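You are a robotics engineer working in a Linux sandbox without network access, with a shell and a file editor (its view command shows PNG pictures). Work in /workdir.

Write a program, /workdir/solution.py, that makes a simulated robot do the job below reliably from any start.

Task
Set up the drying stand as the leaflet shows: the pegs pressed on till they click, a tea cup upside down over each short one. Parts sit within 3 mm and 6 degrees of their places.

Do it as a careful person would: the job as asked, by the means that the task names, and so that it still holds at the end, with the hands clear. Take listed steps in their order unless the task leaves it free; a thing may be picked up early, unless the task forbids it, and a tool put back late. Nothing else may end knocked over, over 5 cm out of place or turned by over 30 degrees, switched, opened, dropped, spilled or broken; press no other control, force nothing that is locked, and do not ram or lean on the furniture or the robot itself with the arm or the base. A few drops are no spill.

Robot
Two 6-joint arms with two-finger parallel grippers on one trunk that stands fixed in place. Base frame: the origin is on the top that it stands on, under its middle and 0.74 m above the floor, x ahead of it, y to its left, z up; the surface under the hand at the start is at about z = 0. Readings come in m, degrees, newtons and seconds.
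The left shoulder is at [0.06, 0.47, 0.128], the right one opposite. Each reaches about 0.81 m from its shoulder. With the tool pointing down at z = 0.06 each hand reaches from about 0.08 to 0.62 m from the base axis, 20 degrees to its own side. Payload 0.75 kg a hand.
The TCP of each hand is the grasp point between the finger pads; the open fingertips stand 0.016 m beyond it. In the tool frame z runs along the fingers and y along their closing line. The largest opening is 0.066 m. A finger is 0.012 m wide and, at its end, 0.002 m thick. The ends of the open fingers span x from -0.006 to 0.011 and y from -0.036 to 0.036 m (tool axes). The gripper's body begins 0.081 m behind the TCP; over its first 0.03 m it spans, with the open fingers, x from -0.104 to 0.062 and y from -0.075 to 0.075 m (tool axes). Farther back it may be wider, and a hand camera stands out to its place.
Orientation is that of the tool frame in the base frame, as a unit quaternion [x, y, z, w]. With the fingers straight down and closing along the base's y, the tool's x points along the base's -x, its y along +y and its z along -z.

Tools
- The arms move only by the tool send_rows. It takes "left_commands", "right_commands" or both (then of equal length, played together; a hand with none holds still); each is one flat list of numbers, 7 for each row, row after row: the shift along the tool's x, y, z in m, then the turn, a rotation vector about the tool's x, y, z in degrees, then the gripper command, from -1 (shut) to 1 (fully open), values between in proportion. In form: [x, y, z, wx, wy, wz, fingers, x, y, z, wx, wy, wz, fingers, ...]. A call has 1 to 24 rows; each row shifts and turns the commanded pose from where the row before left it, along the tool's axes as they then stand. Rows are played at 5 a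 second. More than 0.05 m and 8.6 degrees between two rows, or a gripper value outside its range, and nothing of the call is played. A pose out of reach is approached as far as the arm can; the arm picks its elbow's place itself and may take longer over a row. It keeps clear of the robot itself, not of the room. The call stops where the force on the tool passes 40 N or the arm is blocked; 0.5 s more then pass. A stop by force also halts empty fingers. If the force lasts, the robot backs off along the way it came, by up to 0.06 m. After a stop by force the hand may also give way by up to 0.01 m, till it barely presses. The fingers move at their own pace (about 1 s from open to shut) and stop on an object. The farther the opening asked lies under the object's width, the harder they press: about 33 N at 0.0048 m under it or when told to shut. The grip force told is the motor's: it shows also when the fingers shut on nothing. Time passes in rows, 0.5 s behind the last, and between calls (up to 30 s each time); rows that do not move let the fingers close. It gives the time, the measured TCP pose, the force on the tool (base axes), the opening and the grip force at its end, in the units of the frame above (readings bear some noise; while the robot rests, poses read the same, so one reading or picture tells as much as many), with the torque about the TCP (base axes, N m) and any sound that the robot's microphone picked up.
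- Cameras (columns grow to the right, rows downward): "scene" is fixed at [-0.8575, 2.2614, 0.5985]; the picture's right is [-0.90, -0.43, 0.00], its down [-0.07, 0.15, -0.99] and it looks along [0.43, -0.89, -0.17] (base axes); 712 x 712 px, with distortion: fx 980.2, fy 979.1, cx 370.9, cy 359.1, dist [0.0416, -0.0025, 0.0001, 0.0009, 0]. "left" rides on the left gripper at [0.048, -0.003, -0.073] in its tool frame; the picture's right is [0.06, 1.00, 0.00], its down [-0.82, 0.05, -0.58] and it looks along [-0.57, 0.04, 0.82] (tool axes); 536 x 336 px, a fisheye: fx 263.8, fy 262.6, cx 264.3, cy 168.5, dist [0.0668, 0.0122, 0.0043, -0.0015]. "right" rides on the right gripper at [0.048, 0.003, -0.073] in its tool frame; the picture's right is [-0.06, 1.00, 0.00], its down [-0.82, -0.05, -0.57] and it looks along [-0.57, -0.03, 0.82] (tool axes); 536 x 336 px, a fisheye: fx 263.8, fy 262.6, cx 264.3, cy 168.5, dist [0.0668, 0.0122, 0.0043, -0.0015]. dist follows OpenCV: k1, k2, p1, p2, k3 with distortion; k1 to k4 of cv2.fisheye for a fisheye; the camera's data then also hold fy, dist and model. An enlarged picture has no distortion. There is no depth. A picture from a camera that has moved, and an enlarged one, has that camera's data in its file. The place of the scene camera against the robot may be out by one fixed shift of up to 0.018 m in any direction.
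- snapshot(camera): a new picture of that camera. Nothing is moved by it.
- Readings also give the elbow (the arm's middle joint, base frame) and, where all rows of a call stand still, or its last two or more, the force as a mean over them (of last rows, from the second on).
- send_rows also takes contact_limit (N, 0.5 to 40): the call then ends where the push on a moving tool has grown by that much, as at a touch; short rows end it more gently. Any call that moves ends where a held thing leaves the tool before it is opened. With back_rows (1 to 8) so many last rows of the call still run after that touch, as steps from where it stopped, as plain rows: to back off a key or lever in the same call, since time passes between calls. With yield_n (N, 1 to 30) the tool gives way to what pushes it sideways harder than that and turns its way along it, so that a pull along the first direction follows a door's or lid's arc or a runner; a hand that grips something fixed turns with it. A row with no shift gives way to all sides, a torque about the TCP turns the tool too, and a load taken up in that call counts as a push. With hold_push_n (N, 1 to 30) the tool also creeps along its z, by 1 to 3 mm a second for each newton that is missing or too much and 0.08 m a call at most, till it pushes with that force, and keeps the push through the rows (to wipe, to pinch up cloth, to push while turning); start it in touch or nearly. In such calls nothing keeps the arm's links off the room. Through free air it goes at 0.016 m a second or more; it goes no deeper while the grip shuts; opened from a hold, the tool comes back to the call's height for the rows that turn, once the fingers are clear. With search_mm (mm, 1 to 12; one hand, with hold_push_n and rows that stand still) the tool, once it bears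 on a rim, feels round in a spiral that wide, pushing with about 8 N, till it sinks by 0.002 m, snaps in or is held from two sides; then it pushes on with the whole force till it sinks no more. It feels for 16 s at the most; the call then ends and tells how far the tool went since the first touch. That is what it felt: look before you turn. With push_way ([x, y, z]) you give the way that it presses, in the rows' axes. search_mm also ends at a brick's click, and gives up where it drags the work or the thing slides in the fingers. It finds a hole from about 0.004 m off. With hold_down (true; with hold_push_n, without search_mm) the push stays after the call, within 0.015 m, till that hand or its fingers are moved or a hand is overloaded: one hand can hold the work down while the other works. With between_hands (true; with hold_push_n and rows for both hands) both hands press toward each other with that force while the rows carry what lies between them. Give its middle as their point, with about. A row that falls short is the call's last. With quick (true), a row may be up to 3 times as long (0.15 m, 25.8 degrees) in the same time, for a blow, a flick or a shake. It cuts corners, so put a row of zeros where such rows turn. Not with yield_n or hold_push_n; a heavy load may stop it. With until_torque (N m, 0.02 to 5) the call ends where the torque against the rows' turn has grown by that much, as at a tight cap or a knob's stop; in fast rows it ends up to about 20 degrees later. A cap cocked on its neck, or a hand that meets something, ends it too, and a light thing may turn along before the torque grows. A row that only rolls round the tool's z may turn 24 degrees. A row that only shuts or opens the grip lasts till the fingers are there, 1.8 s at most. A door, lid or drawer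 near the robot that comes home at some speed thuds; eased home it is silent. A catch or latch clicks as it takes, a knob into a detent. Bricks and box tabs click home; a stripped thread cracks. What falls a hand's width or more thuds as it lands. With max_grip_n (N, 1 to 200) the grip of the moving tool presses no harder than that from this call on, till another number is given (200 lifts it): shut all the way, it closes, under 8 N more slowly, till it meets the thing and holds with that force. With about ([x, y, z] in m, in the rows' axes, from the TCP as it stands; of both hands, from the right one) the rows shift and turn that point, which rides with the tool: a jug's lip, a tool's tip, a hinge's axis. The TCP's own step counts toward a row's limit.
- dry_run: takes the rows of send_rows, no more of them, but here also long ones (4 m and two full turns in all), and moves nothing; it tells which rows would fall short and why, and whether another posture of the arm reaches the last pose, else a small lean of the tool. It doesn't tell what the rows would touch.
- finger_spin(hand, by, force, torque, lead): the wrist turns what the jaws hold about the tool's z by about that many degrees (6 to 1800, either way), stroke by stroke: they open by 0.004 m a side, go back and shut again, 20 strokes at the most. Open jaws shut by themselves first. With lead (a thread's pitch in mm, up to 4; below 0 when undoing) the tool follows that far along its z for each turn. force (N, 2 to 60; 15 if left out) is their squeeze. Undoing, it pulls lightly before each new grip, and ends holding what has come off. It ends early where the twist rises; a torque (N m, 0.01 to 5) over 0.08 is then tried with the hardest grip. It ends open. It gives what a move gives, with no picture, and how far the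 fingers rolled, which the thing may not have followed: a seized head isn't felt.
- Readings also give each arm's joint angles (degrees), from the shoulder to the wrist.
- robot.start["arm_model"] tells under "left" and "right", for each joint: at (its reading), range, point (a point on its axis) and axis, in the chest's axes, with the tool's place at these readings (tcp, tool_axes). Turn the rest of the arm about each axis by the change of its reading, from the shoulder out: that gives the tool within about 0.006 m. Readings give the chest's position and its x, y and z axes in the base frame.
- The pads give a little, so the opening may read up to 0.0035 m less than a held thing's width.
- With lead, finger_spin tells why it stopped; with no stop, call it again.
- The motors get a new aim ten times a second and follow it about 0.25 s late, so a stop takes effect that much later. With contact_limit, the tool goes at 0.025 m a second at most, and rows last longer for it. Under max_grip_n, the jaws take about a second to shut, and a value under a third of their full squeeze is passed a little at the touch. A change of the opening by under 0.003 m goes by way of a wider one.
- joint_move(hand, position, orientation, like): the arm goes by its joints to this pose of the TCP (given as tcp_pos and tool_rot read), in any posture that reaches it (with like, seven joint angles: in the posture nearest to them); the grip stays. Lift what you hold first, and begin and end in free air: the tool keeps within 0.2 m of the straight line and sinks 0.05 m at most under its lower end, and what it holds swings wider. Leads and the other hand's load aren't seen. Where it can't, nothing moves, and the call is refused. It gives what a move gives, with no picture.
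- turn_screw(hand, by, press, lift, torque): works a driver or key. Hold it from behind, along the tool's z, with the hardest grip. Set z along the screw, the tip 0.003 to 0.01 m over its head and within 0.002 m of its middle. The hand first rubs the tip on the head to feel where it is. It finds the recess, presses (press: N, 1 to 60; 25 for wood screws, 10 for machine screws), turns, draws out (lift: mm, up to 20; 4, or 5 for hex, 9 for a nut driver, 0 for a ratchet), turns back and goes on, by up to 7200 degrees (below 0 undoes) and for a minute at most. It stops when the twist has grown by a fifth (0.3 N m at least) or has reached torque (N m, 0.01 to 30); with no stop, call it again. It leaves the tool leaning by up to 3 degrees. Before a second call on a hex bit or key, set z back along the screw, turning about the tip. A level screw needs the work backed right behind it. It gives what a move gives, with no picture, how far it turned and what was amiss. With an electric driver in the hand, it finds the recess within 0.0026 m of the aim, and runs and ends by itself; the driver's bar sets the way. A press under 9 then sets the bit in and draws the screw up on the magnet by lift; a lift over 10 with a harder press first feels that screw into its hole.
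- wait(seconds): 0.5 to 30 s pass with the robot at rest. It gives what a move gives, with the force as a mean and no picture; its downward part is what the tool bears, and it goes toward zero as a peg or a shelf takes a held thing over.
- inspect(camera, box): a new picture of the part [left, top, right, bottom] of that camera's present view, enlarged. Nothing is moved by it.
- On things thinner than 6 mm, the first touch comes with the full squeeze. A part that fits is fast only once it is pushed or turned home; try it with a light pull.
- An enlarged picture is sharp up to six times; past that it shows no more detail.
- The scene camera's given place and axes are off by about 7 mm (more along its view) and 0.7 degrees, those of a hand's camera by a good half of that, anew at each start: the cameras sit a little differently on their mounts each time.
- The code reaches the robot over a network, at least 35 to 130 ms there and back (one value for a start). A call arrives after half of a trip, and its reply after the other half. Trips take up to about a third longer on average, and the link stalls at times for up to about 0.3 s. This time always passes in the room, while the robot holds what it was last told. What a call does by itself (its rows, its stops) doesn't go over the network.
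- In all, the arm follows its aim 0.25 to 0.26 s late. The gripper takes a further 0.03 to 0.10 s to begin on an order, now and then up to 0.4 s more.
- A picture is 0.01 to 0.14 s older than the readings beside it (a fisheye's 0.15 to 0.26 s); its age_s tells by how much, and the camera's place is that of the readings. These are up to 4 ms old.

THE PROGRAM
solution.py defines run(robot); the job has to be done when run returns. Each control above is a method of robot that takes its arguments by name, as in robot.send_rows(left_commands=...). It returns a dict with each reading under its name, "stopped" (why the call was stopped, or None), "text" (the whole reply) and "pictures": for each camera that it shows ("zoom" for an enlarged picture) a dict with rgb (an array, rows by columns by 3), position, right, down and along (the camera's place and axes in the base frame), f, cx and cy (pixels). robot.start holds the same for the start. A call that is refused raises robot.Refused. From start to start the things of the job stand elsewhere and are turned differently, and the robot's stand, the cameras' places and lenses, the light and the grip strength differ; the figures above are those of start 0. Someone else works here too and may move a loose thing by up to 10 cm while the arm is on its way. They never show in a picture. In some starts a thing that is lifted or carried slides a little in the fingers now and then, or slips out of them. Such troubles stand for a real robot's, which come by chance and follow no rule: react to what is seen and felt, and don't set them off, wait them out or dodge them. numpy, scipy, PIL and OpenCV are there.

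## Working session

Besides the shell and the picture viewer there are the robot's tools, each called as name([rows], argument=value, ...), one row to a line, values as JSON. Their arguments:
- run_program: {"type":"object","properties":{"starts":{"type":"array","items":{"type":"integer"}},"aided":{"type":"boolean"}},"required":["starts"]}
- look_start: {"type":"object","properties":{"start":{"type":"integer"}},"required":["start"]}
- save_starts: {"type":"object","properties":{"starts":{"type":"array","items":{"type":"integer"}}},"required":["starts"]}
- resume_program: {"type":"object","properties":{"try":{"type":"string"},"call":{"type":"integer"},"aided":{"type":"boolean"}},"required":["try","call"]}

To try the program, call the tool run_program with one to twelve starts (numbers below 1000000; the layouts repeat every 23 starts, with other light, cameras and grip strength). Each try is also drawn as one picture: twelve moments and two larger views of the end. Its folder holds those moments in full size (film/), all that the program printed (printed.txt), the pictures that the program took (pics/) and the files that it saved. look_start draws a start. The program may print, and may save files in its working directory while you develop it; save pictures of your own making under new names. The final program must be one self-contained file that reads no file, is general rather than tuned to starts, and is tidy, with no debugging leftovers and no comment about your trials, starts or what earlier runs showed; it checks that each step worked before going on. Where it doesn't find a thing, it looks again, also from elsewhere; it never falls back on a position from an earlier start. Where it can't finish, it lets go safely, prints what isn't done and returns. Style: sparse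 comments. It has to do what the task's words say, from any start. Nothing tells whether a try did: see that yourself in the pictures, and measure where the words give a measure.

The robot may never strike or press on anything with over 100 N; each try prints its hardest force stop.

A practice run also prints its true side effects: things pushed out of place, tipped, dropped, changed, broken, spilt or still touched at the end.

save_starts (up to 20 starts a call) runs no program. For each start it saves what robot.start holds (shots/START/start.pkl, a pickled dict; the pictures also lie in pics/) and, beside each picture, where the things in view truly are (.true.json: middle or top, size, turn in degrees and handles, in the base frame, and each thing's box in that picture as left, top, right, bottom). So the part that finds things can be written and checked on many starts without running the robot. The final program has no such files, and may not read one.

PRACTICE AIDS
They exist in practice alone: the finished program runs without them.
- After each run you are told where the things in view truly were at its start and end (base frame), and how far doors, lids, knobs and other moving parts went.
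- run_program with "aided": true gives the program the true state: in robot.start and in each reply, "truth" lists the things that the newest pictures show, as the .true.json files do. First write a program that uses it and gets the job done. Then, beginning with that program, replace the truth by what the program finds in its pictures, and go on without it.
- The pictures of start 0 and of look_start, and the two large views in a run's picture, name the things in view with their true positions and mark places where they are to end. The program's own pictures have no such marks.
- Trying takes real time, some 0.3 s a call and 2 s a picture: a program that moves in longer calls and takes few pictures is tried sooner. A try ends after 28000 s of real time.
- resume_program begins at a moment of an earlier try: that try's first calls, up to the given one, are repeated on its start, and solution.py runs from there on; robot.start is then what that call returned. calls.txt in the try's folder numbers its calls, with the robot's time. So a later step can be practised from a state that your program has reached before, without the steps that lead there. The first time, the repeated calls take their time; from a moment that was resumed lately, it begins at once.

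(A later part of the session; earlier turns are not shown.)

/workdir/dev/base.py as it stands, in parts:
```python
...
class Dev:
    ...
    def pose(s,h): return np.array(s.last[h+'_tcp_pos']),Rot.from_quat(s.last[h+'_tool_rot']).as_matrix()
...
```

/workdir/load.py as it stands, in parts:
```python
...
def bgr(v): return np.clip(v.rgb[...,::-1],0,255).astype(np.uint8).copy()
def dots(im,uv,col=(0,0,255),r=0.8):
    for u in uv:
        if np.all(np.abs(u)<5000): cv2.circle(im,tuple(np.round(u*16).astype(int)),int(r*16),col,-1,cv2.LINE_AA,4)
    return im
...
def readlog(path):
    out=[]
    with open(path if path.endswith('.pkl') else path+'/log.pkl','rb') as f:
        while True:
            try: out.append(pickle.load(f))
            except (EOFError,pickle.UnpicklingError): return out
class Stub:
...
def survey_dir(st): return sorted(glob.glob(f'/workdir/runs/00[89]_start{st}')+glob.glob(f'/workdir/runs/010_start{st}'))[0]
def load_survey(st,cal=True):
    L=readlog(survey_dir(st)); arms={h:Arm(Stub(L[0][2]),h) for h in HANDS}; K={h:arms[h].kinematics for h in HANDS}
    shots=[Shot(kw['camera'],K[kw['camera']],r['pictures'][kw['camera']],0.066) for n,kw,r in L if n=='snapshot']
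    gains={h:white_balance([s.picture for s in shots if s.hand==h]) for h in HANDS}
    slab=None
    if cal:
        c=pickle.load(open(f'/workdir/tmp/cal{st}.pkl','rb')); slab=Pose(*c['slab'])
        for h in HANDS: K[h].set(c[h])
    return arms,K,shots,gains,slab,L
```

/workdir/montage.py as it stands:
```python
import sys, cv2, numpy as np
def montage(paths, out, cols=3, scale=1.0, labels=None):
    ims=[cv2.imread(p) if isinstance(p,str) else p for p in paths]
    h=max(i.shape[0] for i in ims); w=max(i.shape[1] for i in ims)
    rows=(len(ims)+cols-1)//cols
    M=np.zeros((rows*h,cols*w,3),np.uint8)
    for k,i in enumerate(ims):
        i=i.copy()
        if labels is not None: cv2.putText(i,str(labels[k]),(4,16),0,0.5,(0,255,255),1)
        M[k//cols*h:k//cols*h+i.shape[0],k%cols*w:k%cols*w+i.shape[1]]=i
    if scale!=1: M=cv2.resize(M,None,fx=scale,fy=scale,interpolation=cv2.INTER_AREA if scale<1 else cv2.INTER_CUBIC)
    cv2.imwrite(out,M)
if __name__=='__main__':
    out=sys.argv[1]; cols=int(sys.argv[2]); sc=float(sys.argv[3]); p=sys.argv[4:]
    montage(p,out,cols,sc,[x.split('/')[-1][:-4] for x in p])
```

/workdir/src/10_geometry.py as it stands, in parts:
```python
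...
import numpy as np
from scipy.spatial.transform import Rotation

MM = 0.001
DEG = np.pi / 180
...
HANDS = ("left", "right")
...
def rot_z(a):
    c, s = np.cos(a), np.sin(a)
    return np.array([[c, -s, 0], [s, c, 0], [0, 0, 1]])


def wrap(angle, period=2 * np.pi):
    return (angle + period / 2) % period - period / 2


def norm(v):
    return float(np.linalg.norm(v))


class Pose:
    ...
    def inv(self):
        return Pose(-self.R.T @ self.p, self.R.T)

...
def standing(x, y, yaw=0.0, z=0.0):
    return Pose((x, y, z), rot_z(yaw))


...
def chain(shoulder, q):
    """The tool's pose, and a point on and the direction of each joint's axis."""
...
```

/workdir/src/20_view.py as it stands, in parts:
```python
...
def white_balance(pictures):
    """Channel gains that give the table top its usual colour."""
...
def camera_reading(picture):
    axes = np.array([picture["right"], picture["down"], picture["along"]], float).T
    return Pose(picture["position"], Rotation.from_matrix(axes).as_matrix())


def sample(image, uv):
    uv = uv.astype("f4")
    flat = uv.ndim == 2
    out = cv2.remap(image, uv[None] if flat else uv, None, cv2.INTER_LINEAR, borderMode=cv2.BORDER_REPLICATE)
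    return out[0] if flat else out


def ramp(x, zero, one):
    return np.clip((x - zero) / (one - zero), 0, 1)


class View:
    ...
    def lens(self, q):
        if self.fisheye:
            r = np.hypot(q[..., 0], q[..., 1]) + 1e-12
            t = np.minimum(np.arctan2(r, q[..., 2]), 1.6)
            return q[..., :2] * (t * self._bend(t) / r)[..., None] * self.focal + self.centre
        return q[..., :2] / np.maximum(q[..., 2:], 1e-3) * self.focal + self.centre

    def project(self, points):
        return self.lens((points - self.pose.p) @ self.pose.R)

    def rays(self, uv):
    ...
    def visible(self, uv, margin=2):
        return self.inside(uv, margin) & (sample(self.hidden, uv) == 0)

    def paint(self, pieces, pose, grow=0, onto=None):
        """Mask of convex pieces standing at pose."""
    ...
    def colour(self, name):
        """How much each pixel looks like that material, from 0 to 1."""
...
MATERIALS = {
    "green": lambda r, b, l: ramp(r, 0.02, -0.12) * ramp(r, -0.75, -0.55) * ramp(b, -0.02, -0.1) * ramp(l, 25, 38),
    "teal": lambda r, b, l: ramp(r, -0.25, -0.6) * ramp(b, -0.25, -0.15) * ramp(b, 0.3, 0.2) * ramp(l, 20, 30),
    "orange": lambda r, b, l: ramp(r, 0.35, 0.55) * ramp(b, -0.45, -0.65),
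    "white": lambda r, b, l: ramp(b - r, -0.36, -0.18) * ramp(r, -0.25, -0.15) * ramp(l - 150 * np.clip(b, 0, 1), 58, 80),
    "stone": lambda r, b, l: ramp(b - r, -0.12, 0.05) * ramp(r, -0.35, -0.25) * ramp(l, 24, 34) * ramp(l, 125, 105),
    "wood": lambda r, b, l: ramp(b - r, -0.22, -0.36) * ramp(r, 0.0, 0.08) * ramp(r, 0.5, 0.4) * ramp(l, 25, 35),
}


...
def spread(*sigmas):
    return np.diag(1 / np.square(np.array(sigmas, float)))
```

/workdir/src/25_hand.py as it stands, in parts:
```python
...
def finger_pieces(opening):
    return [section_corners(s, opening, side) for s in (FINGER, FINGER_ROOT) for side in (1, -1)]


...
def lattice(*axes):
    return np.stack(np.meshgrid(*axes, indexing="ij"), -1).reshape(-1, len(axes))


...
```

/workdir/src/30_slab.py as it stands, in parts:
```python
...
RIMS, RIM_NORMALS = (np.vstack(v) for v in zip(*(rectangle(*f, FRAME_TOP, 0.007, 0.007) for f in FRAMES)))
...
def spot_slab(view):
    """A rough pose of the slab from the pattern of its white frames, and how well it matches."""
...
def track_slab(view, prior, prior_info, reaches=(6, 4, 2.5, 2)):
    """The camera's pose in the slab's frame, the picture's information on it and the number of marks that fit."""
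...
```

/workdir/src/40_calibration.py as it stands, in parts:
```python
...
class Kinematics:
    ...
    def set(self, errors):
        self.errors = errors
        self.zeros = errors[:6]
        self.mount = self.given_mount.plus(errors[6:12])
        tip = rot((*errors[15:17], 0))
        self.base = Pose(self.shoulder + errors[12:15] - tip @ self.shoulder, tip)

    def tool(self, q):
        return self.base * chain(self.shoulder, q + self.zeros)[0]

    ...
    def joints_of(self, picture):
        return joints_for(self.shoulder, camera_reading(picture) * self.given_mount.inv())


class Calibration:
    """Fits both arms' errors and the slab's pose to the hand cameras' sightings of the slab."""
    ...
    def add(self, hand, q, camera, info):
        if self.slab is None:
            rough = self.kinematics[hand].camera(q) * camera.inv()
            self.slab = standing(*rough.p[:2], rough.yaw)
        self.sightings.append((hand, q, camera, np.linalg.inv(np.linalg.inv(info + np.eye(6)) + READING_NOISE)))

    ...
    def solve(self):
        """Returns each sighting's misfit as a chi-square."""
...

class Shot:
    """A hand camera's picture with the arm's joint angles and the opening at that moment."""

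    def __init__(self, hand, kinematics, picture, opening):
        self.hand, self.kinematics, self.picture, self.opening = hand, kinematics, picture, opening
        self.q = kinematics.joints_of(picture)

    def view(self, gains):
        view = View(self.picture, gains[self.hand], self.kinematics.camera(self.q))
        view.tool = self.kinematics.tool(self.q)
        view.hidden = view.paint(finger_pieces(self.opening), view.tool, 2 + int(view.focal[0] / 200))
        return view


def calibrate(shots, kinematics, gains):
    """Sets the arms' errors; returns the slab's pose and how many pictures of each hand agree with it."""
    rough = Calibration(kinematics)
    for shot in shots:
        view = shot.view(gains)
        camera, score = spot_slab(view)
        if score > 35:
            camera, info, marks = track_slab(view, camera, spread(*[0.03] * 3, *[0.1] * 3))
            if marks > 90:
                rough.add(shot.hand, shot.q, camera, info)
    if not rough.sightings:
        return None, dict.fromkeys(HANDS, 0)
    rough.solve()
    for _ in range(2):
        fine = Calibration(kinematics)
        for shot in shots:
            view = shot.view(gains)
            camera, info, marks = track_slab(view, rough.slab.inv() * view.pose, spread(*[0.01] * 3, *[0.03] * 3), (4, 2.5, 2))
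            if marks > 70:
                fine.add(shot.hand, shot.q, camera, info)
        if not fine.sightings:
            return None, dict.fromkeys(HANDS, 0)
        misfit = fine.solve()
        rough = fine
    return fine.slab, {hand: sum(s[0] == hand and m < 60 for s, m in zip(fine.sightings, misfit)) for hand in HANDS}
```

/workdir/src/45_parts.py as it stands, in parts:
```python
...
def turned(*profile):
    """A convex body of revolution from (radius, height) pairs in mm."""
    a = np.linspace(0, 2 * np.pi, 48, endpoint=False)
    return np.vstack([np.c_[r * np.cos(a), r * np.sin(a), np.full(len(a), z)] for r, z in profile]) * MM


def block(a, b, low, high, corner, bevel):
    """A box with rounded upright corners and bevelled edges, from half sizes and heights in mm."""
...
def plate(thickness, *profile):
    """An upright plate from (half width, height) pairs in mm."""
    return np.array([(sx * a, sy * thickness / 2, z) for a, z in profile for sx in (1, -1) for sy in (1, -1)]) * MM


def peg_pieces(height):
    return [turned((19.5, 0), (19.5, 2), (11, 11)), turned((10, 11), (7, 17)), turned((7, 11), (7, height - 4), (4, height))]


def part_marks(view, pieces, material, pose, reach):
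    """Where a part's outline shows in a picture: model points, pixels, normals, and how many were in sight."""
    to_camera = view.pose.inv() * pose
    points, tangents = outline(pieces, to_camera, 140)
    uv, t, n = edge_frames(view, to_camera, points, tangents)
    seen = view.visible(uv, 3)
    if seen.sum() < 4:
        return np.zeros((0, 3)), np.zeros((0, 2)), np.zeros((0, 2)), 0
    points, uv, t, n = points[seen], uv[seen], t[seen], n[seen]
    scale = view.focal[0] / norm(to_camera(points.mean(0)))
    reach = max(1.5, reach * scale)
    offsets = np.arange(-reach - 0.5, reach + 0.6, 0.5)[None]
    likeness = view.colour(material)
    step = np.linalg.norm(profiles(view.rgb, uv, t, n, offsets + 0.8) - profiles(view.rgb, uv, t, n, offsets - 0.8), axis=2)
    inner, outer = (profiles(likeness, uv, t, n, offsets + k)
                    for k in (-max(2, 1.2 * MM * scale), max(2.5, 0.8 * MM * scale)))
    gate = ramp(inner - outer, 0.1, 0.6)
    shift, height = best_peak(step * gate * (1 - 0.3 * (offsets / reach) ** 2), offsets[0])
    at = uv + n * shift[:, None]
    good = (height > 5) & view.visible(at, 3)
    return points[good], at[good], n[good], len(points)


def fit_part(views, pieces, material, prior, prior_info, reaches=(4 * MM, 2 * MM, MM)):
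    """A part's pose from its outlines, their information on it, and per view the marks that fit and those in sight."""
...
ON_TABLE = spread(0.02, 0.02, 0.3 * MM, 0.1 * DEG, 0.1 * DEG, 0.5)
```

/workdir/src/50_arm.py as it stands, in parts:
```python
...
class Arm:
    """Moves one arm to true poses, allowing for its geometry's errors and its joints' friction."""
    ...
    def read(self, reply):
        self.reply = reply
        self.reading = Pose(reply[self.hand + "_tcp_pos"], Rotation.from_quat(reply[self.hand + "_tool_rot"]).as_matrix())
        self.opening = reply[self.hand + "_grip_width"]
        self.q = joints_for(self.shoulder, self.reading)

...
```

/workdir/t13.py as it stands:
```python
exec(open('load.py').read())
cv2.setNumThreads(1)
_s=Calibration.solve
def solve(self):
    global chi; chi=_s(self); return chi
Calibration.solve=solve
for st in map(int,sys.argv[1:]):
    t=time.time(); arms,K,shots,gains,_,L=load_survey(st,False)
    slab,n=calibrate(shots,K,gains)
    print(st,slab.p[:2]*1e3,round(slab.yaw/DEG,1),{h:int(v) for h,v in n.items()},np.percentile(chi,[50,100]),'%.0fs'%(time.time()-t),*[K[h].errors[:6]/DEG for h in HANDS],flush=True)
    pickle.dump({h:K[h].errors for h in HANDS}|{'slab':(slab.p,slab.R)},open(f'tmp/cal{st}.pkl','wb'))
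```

View /workdir/tmp/a.png

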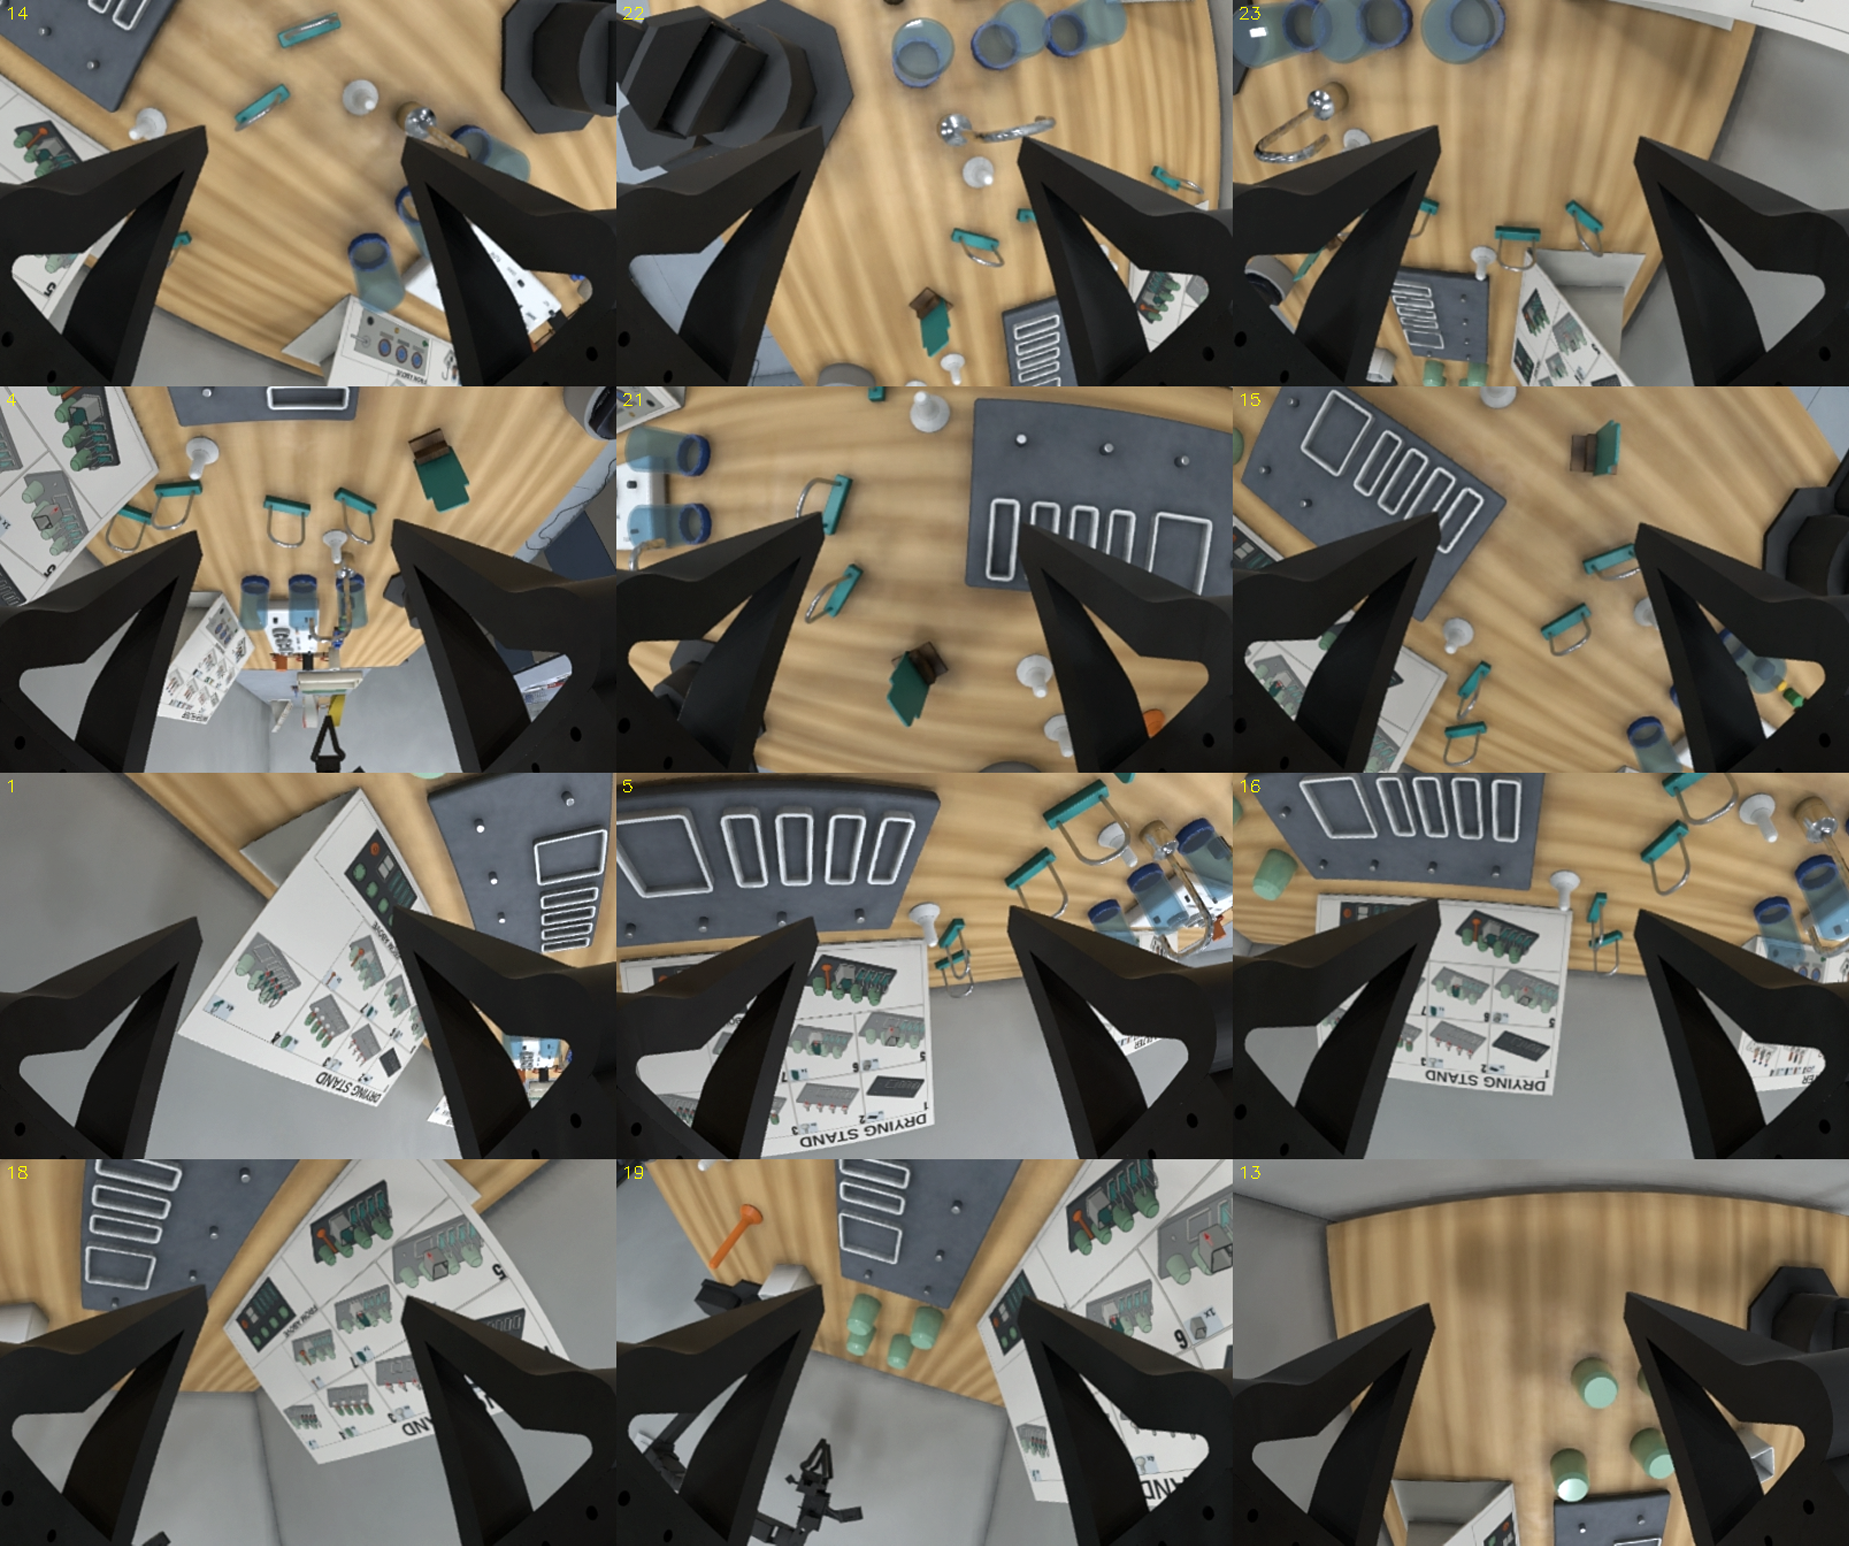

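```bash
cd /workdir; cat > t19.py <<'E'
exec(open('load.py').read())
arms,K,shots,gains,slab,L=load_survey(12)
order=(14,22,23,4,21,15,1,5,16,18,19,13); V={i:shots[i].view(gains) for i in order}
P={'BL':{15:(1447,672),16:(1572,913),5:(926,941),4:(157,470)},'TL':{16:(1553,1094),5:(933,1124),1:(380,1106)},'TR':{1:(179,1031),18:(318,1463),19:(1037,1499)},'BR':{1:(361,789),18:(225,1329),19:(978,1321),16:(1317,895)},
'dome':{22:(953,130),23:(1321,103),16:(1820,828),14:(420,122),4:(345,575)},'tip':{22:(1053,122),23:(1327,137),4:(315,615)},'apex':{22:(1015,133),23:(1275,160),4:(328,638),5:(1185,952)},'footL':{23:(1645,256),18:(481,1196)},'housingtop':{22:(922,48),23:(1460,20)},
'mastbase':{22:(848,385),15:(0,0)}}
for k,d in P.items():
    A=np.zeros((3,3));b=np.zeros(3);R=[]
    for i,u in d.items():
        j=order.index(i); u=(np.array(u)+.5)/1.15-.5-(j%3*536,j//3*336); r=V[i].rays(u); M=np.eye(3)-np.outer(r,r); A+=M;b+=M@V[i].pose.p;R.append((M,V[i].pose.p))
    p=np.linalg.solve(A,b); print(k,p*1e3,np.array([norm(M@(p-o)) for M,o in R])*1e3)
arms,K,shots,gains,slab,L=load_survey(14,False); ims=[]
for s in shots[14:22]:
    v=s.view(gains); cam,score=spot_slab(v); c2,info,m=track_slab(v,cam,spread(*[0.03]*3,*[0.1]*3)); S=v.pose*c2.inv(); print(round(score),m,S.p*1e3,S.yaw/DEG,S.tilt/DEG)
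    ims.append(dots(bgr(v),v.lens(c2.inv()(RIMS))))
montage(ims,'tmp/a.png',4,0.9)
E
python t19.py
```

```text
BL [509.94 134.5    7.42] [2.74 2.44 1.08 2.16]
TL [653.03 132.58 264.06] [2.01 2.25 0.53]
TR [ 653.73 -284.16  262.72] [1.13 1.29 1.15]
BR [ 504.44 -281.32    4.23] [1.01 4.4  5.88 3.57]
dome [265.91 358.15  31.75] [1.96 1.47 1.92 1.02 3.58]
tip [328.9  354.05 114.76] [10.94  3.56  9.8 ]
apex [299.16 353.6  147.15] [7.37 2.13 2.63 6.41]
footL [701.22 132.66   4.86] [1.44 1.44]
housingtop [ 326.7   467.45 -292.16] [54.98 54.98]
mastbase [197.71 275.62 249.01] [47.37 47.37]
4 0 [ 345.13 -219.09   -9.6 ] -15.00009365143946 0.0002998095178381331
135 143 [ 359.58 -227.64  -14.02] -9.393400898281133 3.1295158643603975
120 156 [ 361.24 -239.47    5.57] -10.022250235376543 2.6224310354129723
83 118 [ 359.06 -229.16   -4.64] -9.454544413345166 2.677817625764075
59 88 [ 362.34 -230.31  -13.69] -10.15448069549476 2.3094485812702663
43 87 [ 365.97 -197.77  -22.98] -9.668431208568514 2.186258746227357
47 99 [ 366.9  -209.49  -30.14] -7.543095417337672 3.400241854805187
69 70 [ 371.86 -241.42   -1.05] -9.767515071635325 2.85932494494649
```

View /workdir/tmp/a.png

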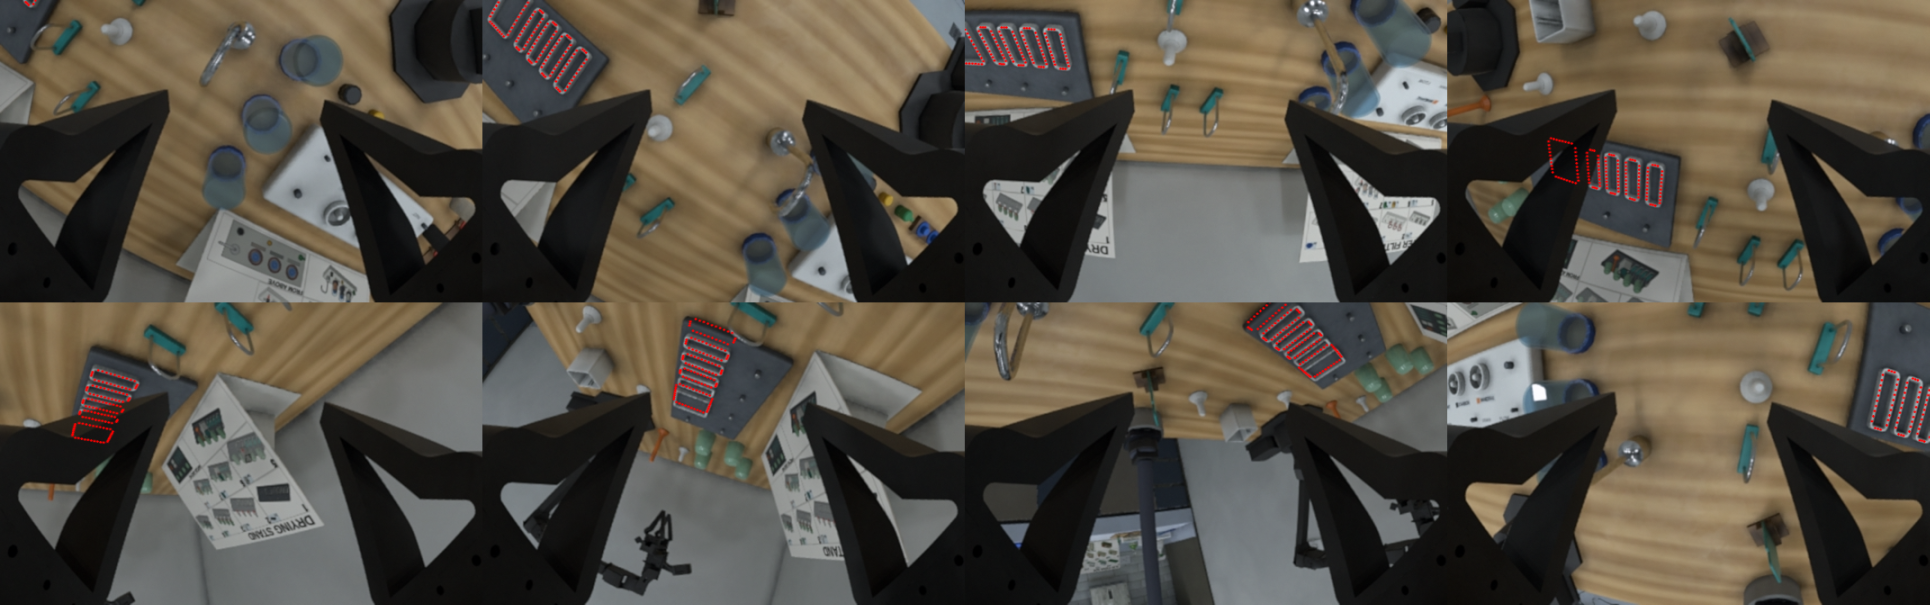

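```bash
cd /workdir; python - <<'E'
s=open('src/40_calibration.py').read()
a=s.index('def calibrate(')
s=s[:a]+'''def calibrate(views, kinematics):
    """Sets the arms' errors; returns the slab's pose and how many pictures of each hand agree with it."""
    fit = Calibration(kinematics)
    for hand in HANDS:
        spotted = sorted(((*spot_slab(view), view) for view in views if view.hand == hand), key=lambda s: -s[1])
        for camera, score, view in spotted[:5]:
            camera, info, marks = track_slab(view, camera, spread(*[0.03] * 3, *[0.1] * 3))
            if score > max(35, 0.55 * spotted[0][1]) and marks > 80:
                fit.add(hand, view.q, camera, info)
    for reaches in ((6, 4, 2.5, 2), (4, 2.5, 2), (2.5, 2), None):
        if not fit.sightings:
            return None, dict.fromkeys(HANDS, 0)
        misfits = fit.solve()
        for view in views:
            view.place()
        if reaches is None:
            return fit.slab, {hand: sum(s[0] == hand and m < 60 for s, m in zip(fit.sightings, misfits)) for hand in HANDS}
        fit.sightings = []
        for view in views:
            camera, info, marks = track_slab(view, fit.slab.inv() * view.pose, spread(*[0.01] * 3, *[0.03] * 3), reaches)
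            if marks > 70:
                fit.add(view.hand, view.q, camera, info)


'''
a=s.index('class Shot:'); b=s.index('def calibrate(')
s=s[:a]+'''class HandView(View):
    """A hand camera's picture, placed by the arm's joint angles, with the fingers masked."""

    def __init__(self, picture, gain, hand, kinematics, q, opening):
        super().__init__(picture, gain, None)
        self.hand, self.kinematics, self.q, self.opening = hand, kinematics, q, opening
        self.aimed = chain(kinematics.shoulder, q)[0] * kinematics.given_mount
        self.aimed = self.aimed.inv() * camera_reading(picture)
        self.place()

    def place(self):
        self.tool = self.kinematics.tool(self.q)
        self.pose = self.tool * self.kinematics.mount * self.aimed
        self.hidden = self.paint(finger_pieces(self.opening), self.tool, 2 + int(self.focal[0] / 200))


'''+s[b:]
open('src/40_calibration.py','w').write(s)

s=open('src/45_parts.py').read()
a=s.index('def peg_pieces'); b=s.index('def part_marks')
s=s[:a]+'''def rod(a, b, radius):
    return np.vstack([np.add(end, radius * np.vstack([np.eye(3), -np.eye(3)])) for end in (a, b)]) * MM


class Kind:
    """A sort of thing: its colour, the convex pieces that show it, and upright boxes (mm) that hold it."""

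    def __init__(self, name, material, pieces, boxes, period=0.0, foot=0.0, count=1):
        self.name, self.material, self.pieces = name, material, pieces
        self.boxes = np.array(boxes) * MM
        self.period, self.foot, self.count = period, foot, count
        self.height = self.boxes[:, 3].max()
        self.faces = [np.unique(ConvexHull(piece).equations.round(5), axis=0) for piece in pieces]

    def distance(self, points):
        return np.min([(points @ f[:, :3].T + f[:, 3]).max(1) for f in self.faces], axis=0)


def peg_kind(name, material, height, count):
    pieces = [turned((19.5, 0), (19.5, 2), (11, 11)), turned((10, 11), (7, 17)), turned((7, 11), (7, height - 5), (4, height))]
    return Kind(name, material, pieces, [(19.5, 19.5, 19.5, 7), (14, 14, 14, 13), (7, 7, 7, height)], count=count)


PEG = peg_kind("short peg", "white", 48, 4)
TALL_PEG = peg_kind("tall peg", "orange", 110, 1)
CUP = Kind("cup", "green", [turned((27, 0), (26, 20), (24.5, 36), (22.3, 51.5), (18, 60))], [(27, 27, 27, 60)], count=4)
HOOP = Kind("hoop", "teal", [block(32, 8, 0, 12, 2, 1)], [(32, 8, 2, 12), (25.5, 2.5, 2.5, 75)], np.pi, count=4)
HOLDER = Kind("spoon holder", "white", [block(35, 28, 0, 70, 6, 1.8)], [(35, 28, 6, 70)], np.pi)
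DIVIDER = Kind("divider", "teal", [plate(3, (20.3, 0), (24.3, 4), (24.3, 66)), plate(3, (18, 60), (18, 83), (16.5, 86.5), (13, 88))],
               [(24.3, 1.5, 1.5, 66), (18, 1.5, 1.5, 88)], np.pi, foot=0.006)
KINDS = (HOLDER, CUP, TALL_PEG, DIVIDER, PEG, HOOP)

SPOUT = [(0, 0, 117), (9, 0, 139), (32, 0, 148), (55, 0, 139), (66, 0, 117)]
TAP = Kind("tap", "other", [turned((15, 0), (15, 26), (6, 34))] + [rod(a, b, 4) for a, b in zip(SPOUT, SPOUT[1:])],
           [(17, 17, 17, 36)], 2 * np.pi)


'''+s[b:]
open('src/45_parts.py','w').write(s)
s=open('src/10_geometry.py').read().replace("from scipy.spatial.transform","from scipy.spatial import ConvexHull\nfrom scipy.spatial.transform")
open('src/10_geometry.py','w').write(s)
s=open('src/20_view.py').read().replace("""ramp(l, 25, 35),
}""","""ramp(l, 25, 35),
    "other": lambda r, b, l: 1 - MATERIALS["wood"](r, b, l),
}""")
open('src/20_view.py','w').write(s)
s=open('load.py').read()
a=s.index('def load_survey')
s=s[:a]+'''def load_survey(st,cal=True):
    L=readlog(survey_dir(st)); arms={h:Arm(Stub(L[0][2]),h) for h in HANDS}; K={h:arms[h].kinematics for h in HANDS}
    pics=[(kw['camera'],r['pictures'][kw['camera']]) for n,kw,r in L if n=='snapshot']
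    gains={h:white_balance([p for g,p in pics if g==h]) for h in HANDS}
    slab=None
    if cal:
        c=pickle.load(open(f'/workdir/tmp/cal{st}.pkl','rb')); slab=Pose(*c['slab'])
        for h in HANDS: K[h].set(c[h])
    views=[HandView(p,gains[h],h,K[h],K[h].joints_of(p),0.066) for h,p in pics]
    return arms,K,views,gains,slab,L
'''
open('load.py','w').write(s)
s=open('t13.py').read().replace("calibrate(shots,K,gains)","calibrate(shots,K)").replace(",*[K[h].errors[:6]/DEG for h in HANDS]","")
open('t13.py','w').write(s)
E
cat > src/47_finding.py <<'E'
# ------------------------------------------------------------- finding things

CELL = 0.003
LEVELS = np.arange(0.003, 0.155, 0.008)
TABLE = np.array([(-0.06, -0.75), (0.69, 0.6)])


class Volume:
    """For each small cell of space, the share of the pictures that show each material there."""

    def __init__(self, views, materials, region=TABLE):
        self.materials, self.low = list(materials), region[0]
        self.shape = nx, ny = np.ceil((region[1] - region[0]) / CELL).astype(int)
        sums = np.zeros((len(LEVELS), nx, ny, len(materials) + 1), "f4")
        fine, span = 0.002, np.arange(-0.5, 0.5, 0.002)
        ground = lattice(span, span, [0]).reshape(len(span), len(span), 3).astype("f4")
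        for view in views:
            foot, height = view.pose.p[:2], view.pose.p[2]
            ray = ground - np.float32([0, 0, height])
            uv = view.lens(ray @ view.pose.R.astype("f4"))
            weight = view.visible(uv) * ramp(np.linalg.norm(ray, axis=-1), 0.62, 0.4)
            layers = np.dstack([sample(view.colour(m), uv) * weight for m in materials] + [weight]).astype("f4")
            for level, z in enumerate(LEVELS[LEVELS < height - 0.06]):
                s = height / (height - z)
                x0, y0 = ((self.low - foot) * s - span[0]) / fine
                warp = np.array([[s * CELL / fine, 0, y0], [0, s * CELL / fine, x0]])
                sums[level] += cv2.warpAffine(layers, warp, (int(ny), int(nx)), flags=cv2.INTER_LINEAR | cv2.WARP_INVERSE_MAP)
        self.seen = sums[..., -1].copy()
        sums /= sums[..., -1:] + 0.05
        self.share = {m: sums[..., i] for i, m in enumerate(materials)}

    def place(self, cells):
        return self.low + np.asarray(cells) * CELL

    def spot(self, kind, rest, count):
        """The best matches of a thing that lies on the table as rest says: (score, pose), best first."""
        share, pad = self.share[kind.material], 32
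        corners = rest(np.vstack(kind.pieces))
        points = np.random.default_rng(0).uniform(corners.min(0) - 0.009, corners.max(0) + 0.009, (30000, 3))
        level = np.clip(np.round((points[:, 2] - LEVELS[0]) / 0.008), 0, len(LEVELS) - 1).astype(int)
        points[:, 2] = LEVELS[level]
        depth = kind.distance(rest.inv()(points))
        inner, shell = np.flatnonzero(depth < -0.7 * MM)[:60], np.flatnonzero((depth > 4 * MM) & (depth < 9 * MM))[:90]
        likely = cv2.dilate(share[np.unique(level[inner])].max(0), np.ones((3, 3))) > 0.4
        cells = np.argwhere(likely)
        if not len(cells):
            return []
        padded = np.pad(share, ((0, 0), (pad, pad), (pad, pad)))
        strides = np.array(padded.strides) // padded.itemsize
        at = (cells + pad) @ strides[1:]
        period = kind.period if rest.tilt < 0.1 else 2 * np.pi
        yaws = np.arange(0, period + 1e-6, 12 * DEG)
        scores = []
        for yaw in yaws:
            offsets = np.round(points[:, :2] @ rot_z(yaw)[:2, :2].T / CELL).astype(int) @ strides[1:] + level * strides[0]
            inside, around = (padded.ravel()[at[:, None] + offsets[k]].mean(1) for k in (inner, shell))
            scores.append(inside - around)
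        best, score, found = np.argmax(scores, 0), np.max(scores, 0), []
        while len(found) < count and score.max() > 0.12:
            i = score.argmax()
            found.append((score[i], standing(*self.place(cells[i]), yaws[best[i]]) * rest))
            score[np.linalg.norm(cells - cells[i], axis=1) * CELL < 0.025] = 0
        return found


E
cat > t20.py <<'E'
exec(open('load.py').read())
cv2.setNumThreads(1)
for st in map(int,sys.argv[1:]):
    arms,K,views,gains,slab,L=load_survey(st); t=time.time()
    V=Volume(views,('white','green','teal','orange','other')); print('start',st,'%.1f'%(time.time()-t)); 
    for kind in KINDS+(TAP,):
        t=time.time(); F=V.spot(kind,Pose((0,0,kind.foot)),kind.count+3); o=''
        for sc,p in F:
            near=[v for v in views if norm(v.pose.p-p.p)<0.5 and v.visible(v.project(p(np.array([[0,0,0.01]]))))[0]]
            q,info,tally=fit_part(near,kind.pieces,kind.material,p,ON_TABLE) if kind is not TAP else (p,0,np.ones((1,2)))
            o+=' | %.2f (%d %d %d) %d/%d'%(sc,*(q.p[:2]*1e3),wrap(q.yaw,kind.period or 1e-9)/DEG,100*tally[:,0].sum()/max(1,tally[:,1].sum()),len(near))
        print('%-6s %.1fs'%(kind.name[:6],time.time()-t),o)
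    ims=[np.dstack([V.share['teal'][k]+V.share['white'][k],V.share['green'][k]+V.share['white'][k]+V.share['teal'][k]*.5,V.share['orange'][k]+V.share['white'][k]])[::-1,::-1] for k in (0,4)]+[np.dstack([V.share['other'][k]]*3)[::-1,::-1] for k in (0,17)]
    montage([np.clip(i*255,0,255).astype(np.uint8) for i in ims],'tmp/a.png',2,1.7)
E
export OMP_NUM_THREADS=1 OPENBLAS_NUM_THREADS=1; python t13.py $(seq 0 2 22) > tmp/o1 2>&1 & python t13.py $(seq 1 2 22) > tmp/o2 2>&1; wait; sort -n tmp/o1 tmp/o2 | cut -c1-100 | awk 'NR%2==1 || NR==12'; python t20.py 12
```

```text
0 [ 377.   -151.36] 3.5 {'left': 8, 'right': 10} [2.83 8.36] 21s
2 [ 395.27 -111.83] 3.2 {'left': 8, 'right': 9} [ 3.86 18.1 ] 21s
4 [ 351.3  -153.26] -1.2 {'left': 8, 'right': 10} [3.78 7.72] 21s
6 [373.84 -31.97] 4.1 {'left': 9, 'right': 9} [ 3.56 13.15] 32s
8 [390.07 -70.7 ] -0.8 {'left': 9, 'right': 8} [ 4.41 28.42] 42s
10 [ 384.61 -121.8 ] -3.8 {'left': 8, 'right': 8} [ 3.12 22.76] 36s
11 [ 387.78 -205.86] 3.3 {'left': 8, 'right': 10} [3.13 7.31] 36s
12 [362.06 -85.27] -1.8 {'left': 9, 'right': 8} [ 3.34 10.42] 37s
14 [ 354.47 -235.76] -9.7 {'left': 6, 'right': 10} [ 3.39 15.51] 54s
16 [ 347.72 -135.05] 4.4 {'left': 8, 'right': 9} [ 3.26 15.64] 31s
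18 [363.5  -79.78] 0.5 {'left': 8, 'right': 8} [ 5.04 11.52] 50s
20 [ 351.07 -166.2 ] 3.9 {'left': 8, 'right': 9} [ 2.8  10.26] 66s
22 [ 390.72 -116.07] -0.7 {'left': 9, 'right': 9} [2.86 8.68] 56s
start 12 10.0
spoon  3.4s  | 0.46 (653 501 0) 0/0 | 0.45 (12 -720 -36) 0/0 | 0.45 (576 507 84) 0/0 | 0.45 (653 -720 0) 0/1
cup    1.6s  | 0.58 (422 -305 0) 76/6 | 0.56 (387 -433 0) 72/6 | 0.54 (298 -425 0) 72/7 | 0.52 (306 -325 0) 71/9 | 0.36 (289 -438 0) 17/7 | 0.27 (419 -290 0) 10/6 | 0.26 (388 -452 0) 4/5
tall p 1.1s  | 0.64 (116 -162 0) 99/6 | 0.18 (63 -196 0) 7/6 | 0.15 (47 -208 0) 8/5 | 0.14 (84 -158 0) 25/5
divide 0.8s  | 0.31 (177 125 26) 44/6 | 0.25 (345 213 -25) 23/7 | 0.19 (478 162 5) 15/6 | 0.15 (453 153 1) 11/7
short  1.3s  | 0.68 (447 115 0) 94/9 | 0.68 (285 296 0) 91/5 | 0.65 (447 579 0) 0/0 | 0.62 (184 -3 0) 95/5 | 0.62 (108 -46 0) 93/3 | 0.42 (677 491 0) 21/1 | 0.41 (258 488 0) 19/1
hoop   1.2s  | 0.62 (496 169 0) 89/6 | 0.60 (261 209 -33) 85/6 | 0.58 (356 215 -21) 85/7 | 0.50 (586 205 -38) 85/3 | 0.36 (382 204 -22) 38/8 | 0.33 (525 168 0) 38/6 | 0.32 (329 225 -19) 35/6
tap    6.0s  | 0.73 (186 -3 156) 100/5 | 0.72 (114 -45 168) 100/4 | 0.72 (675 -732 -167) 100/1 | 0.71 (-48 585 48) 100/1
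```

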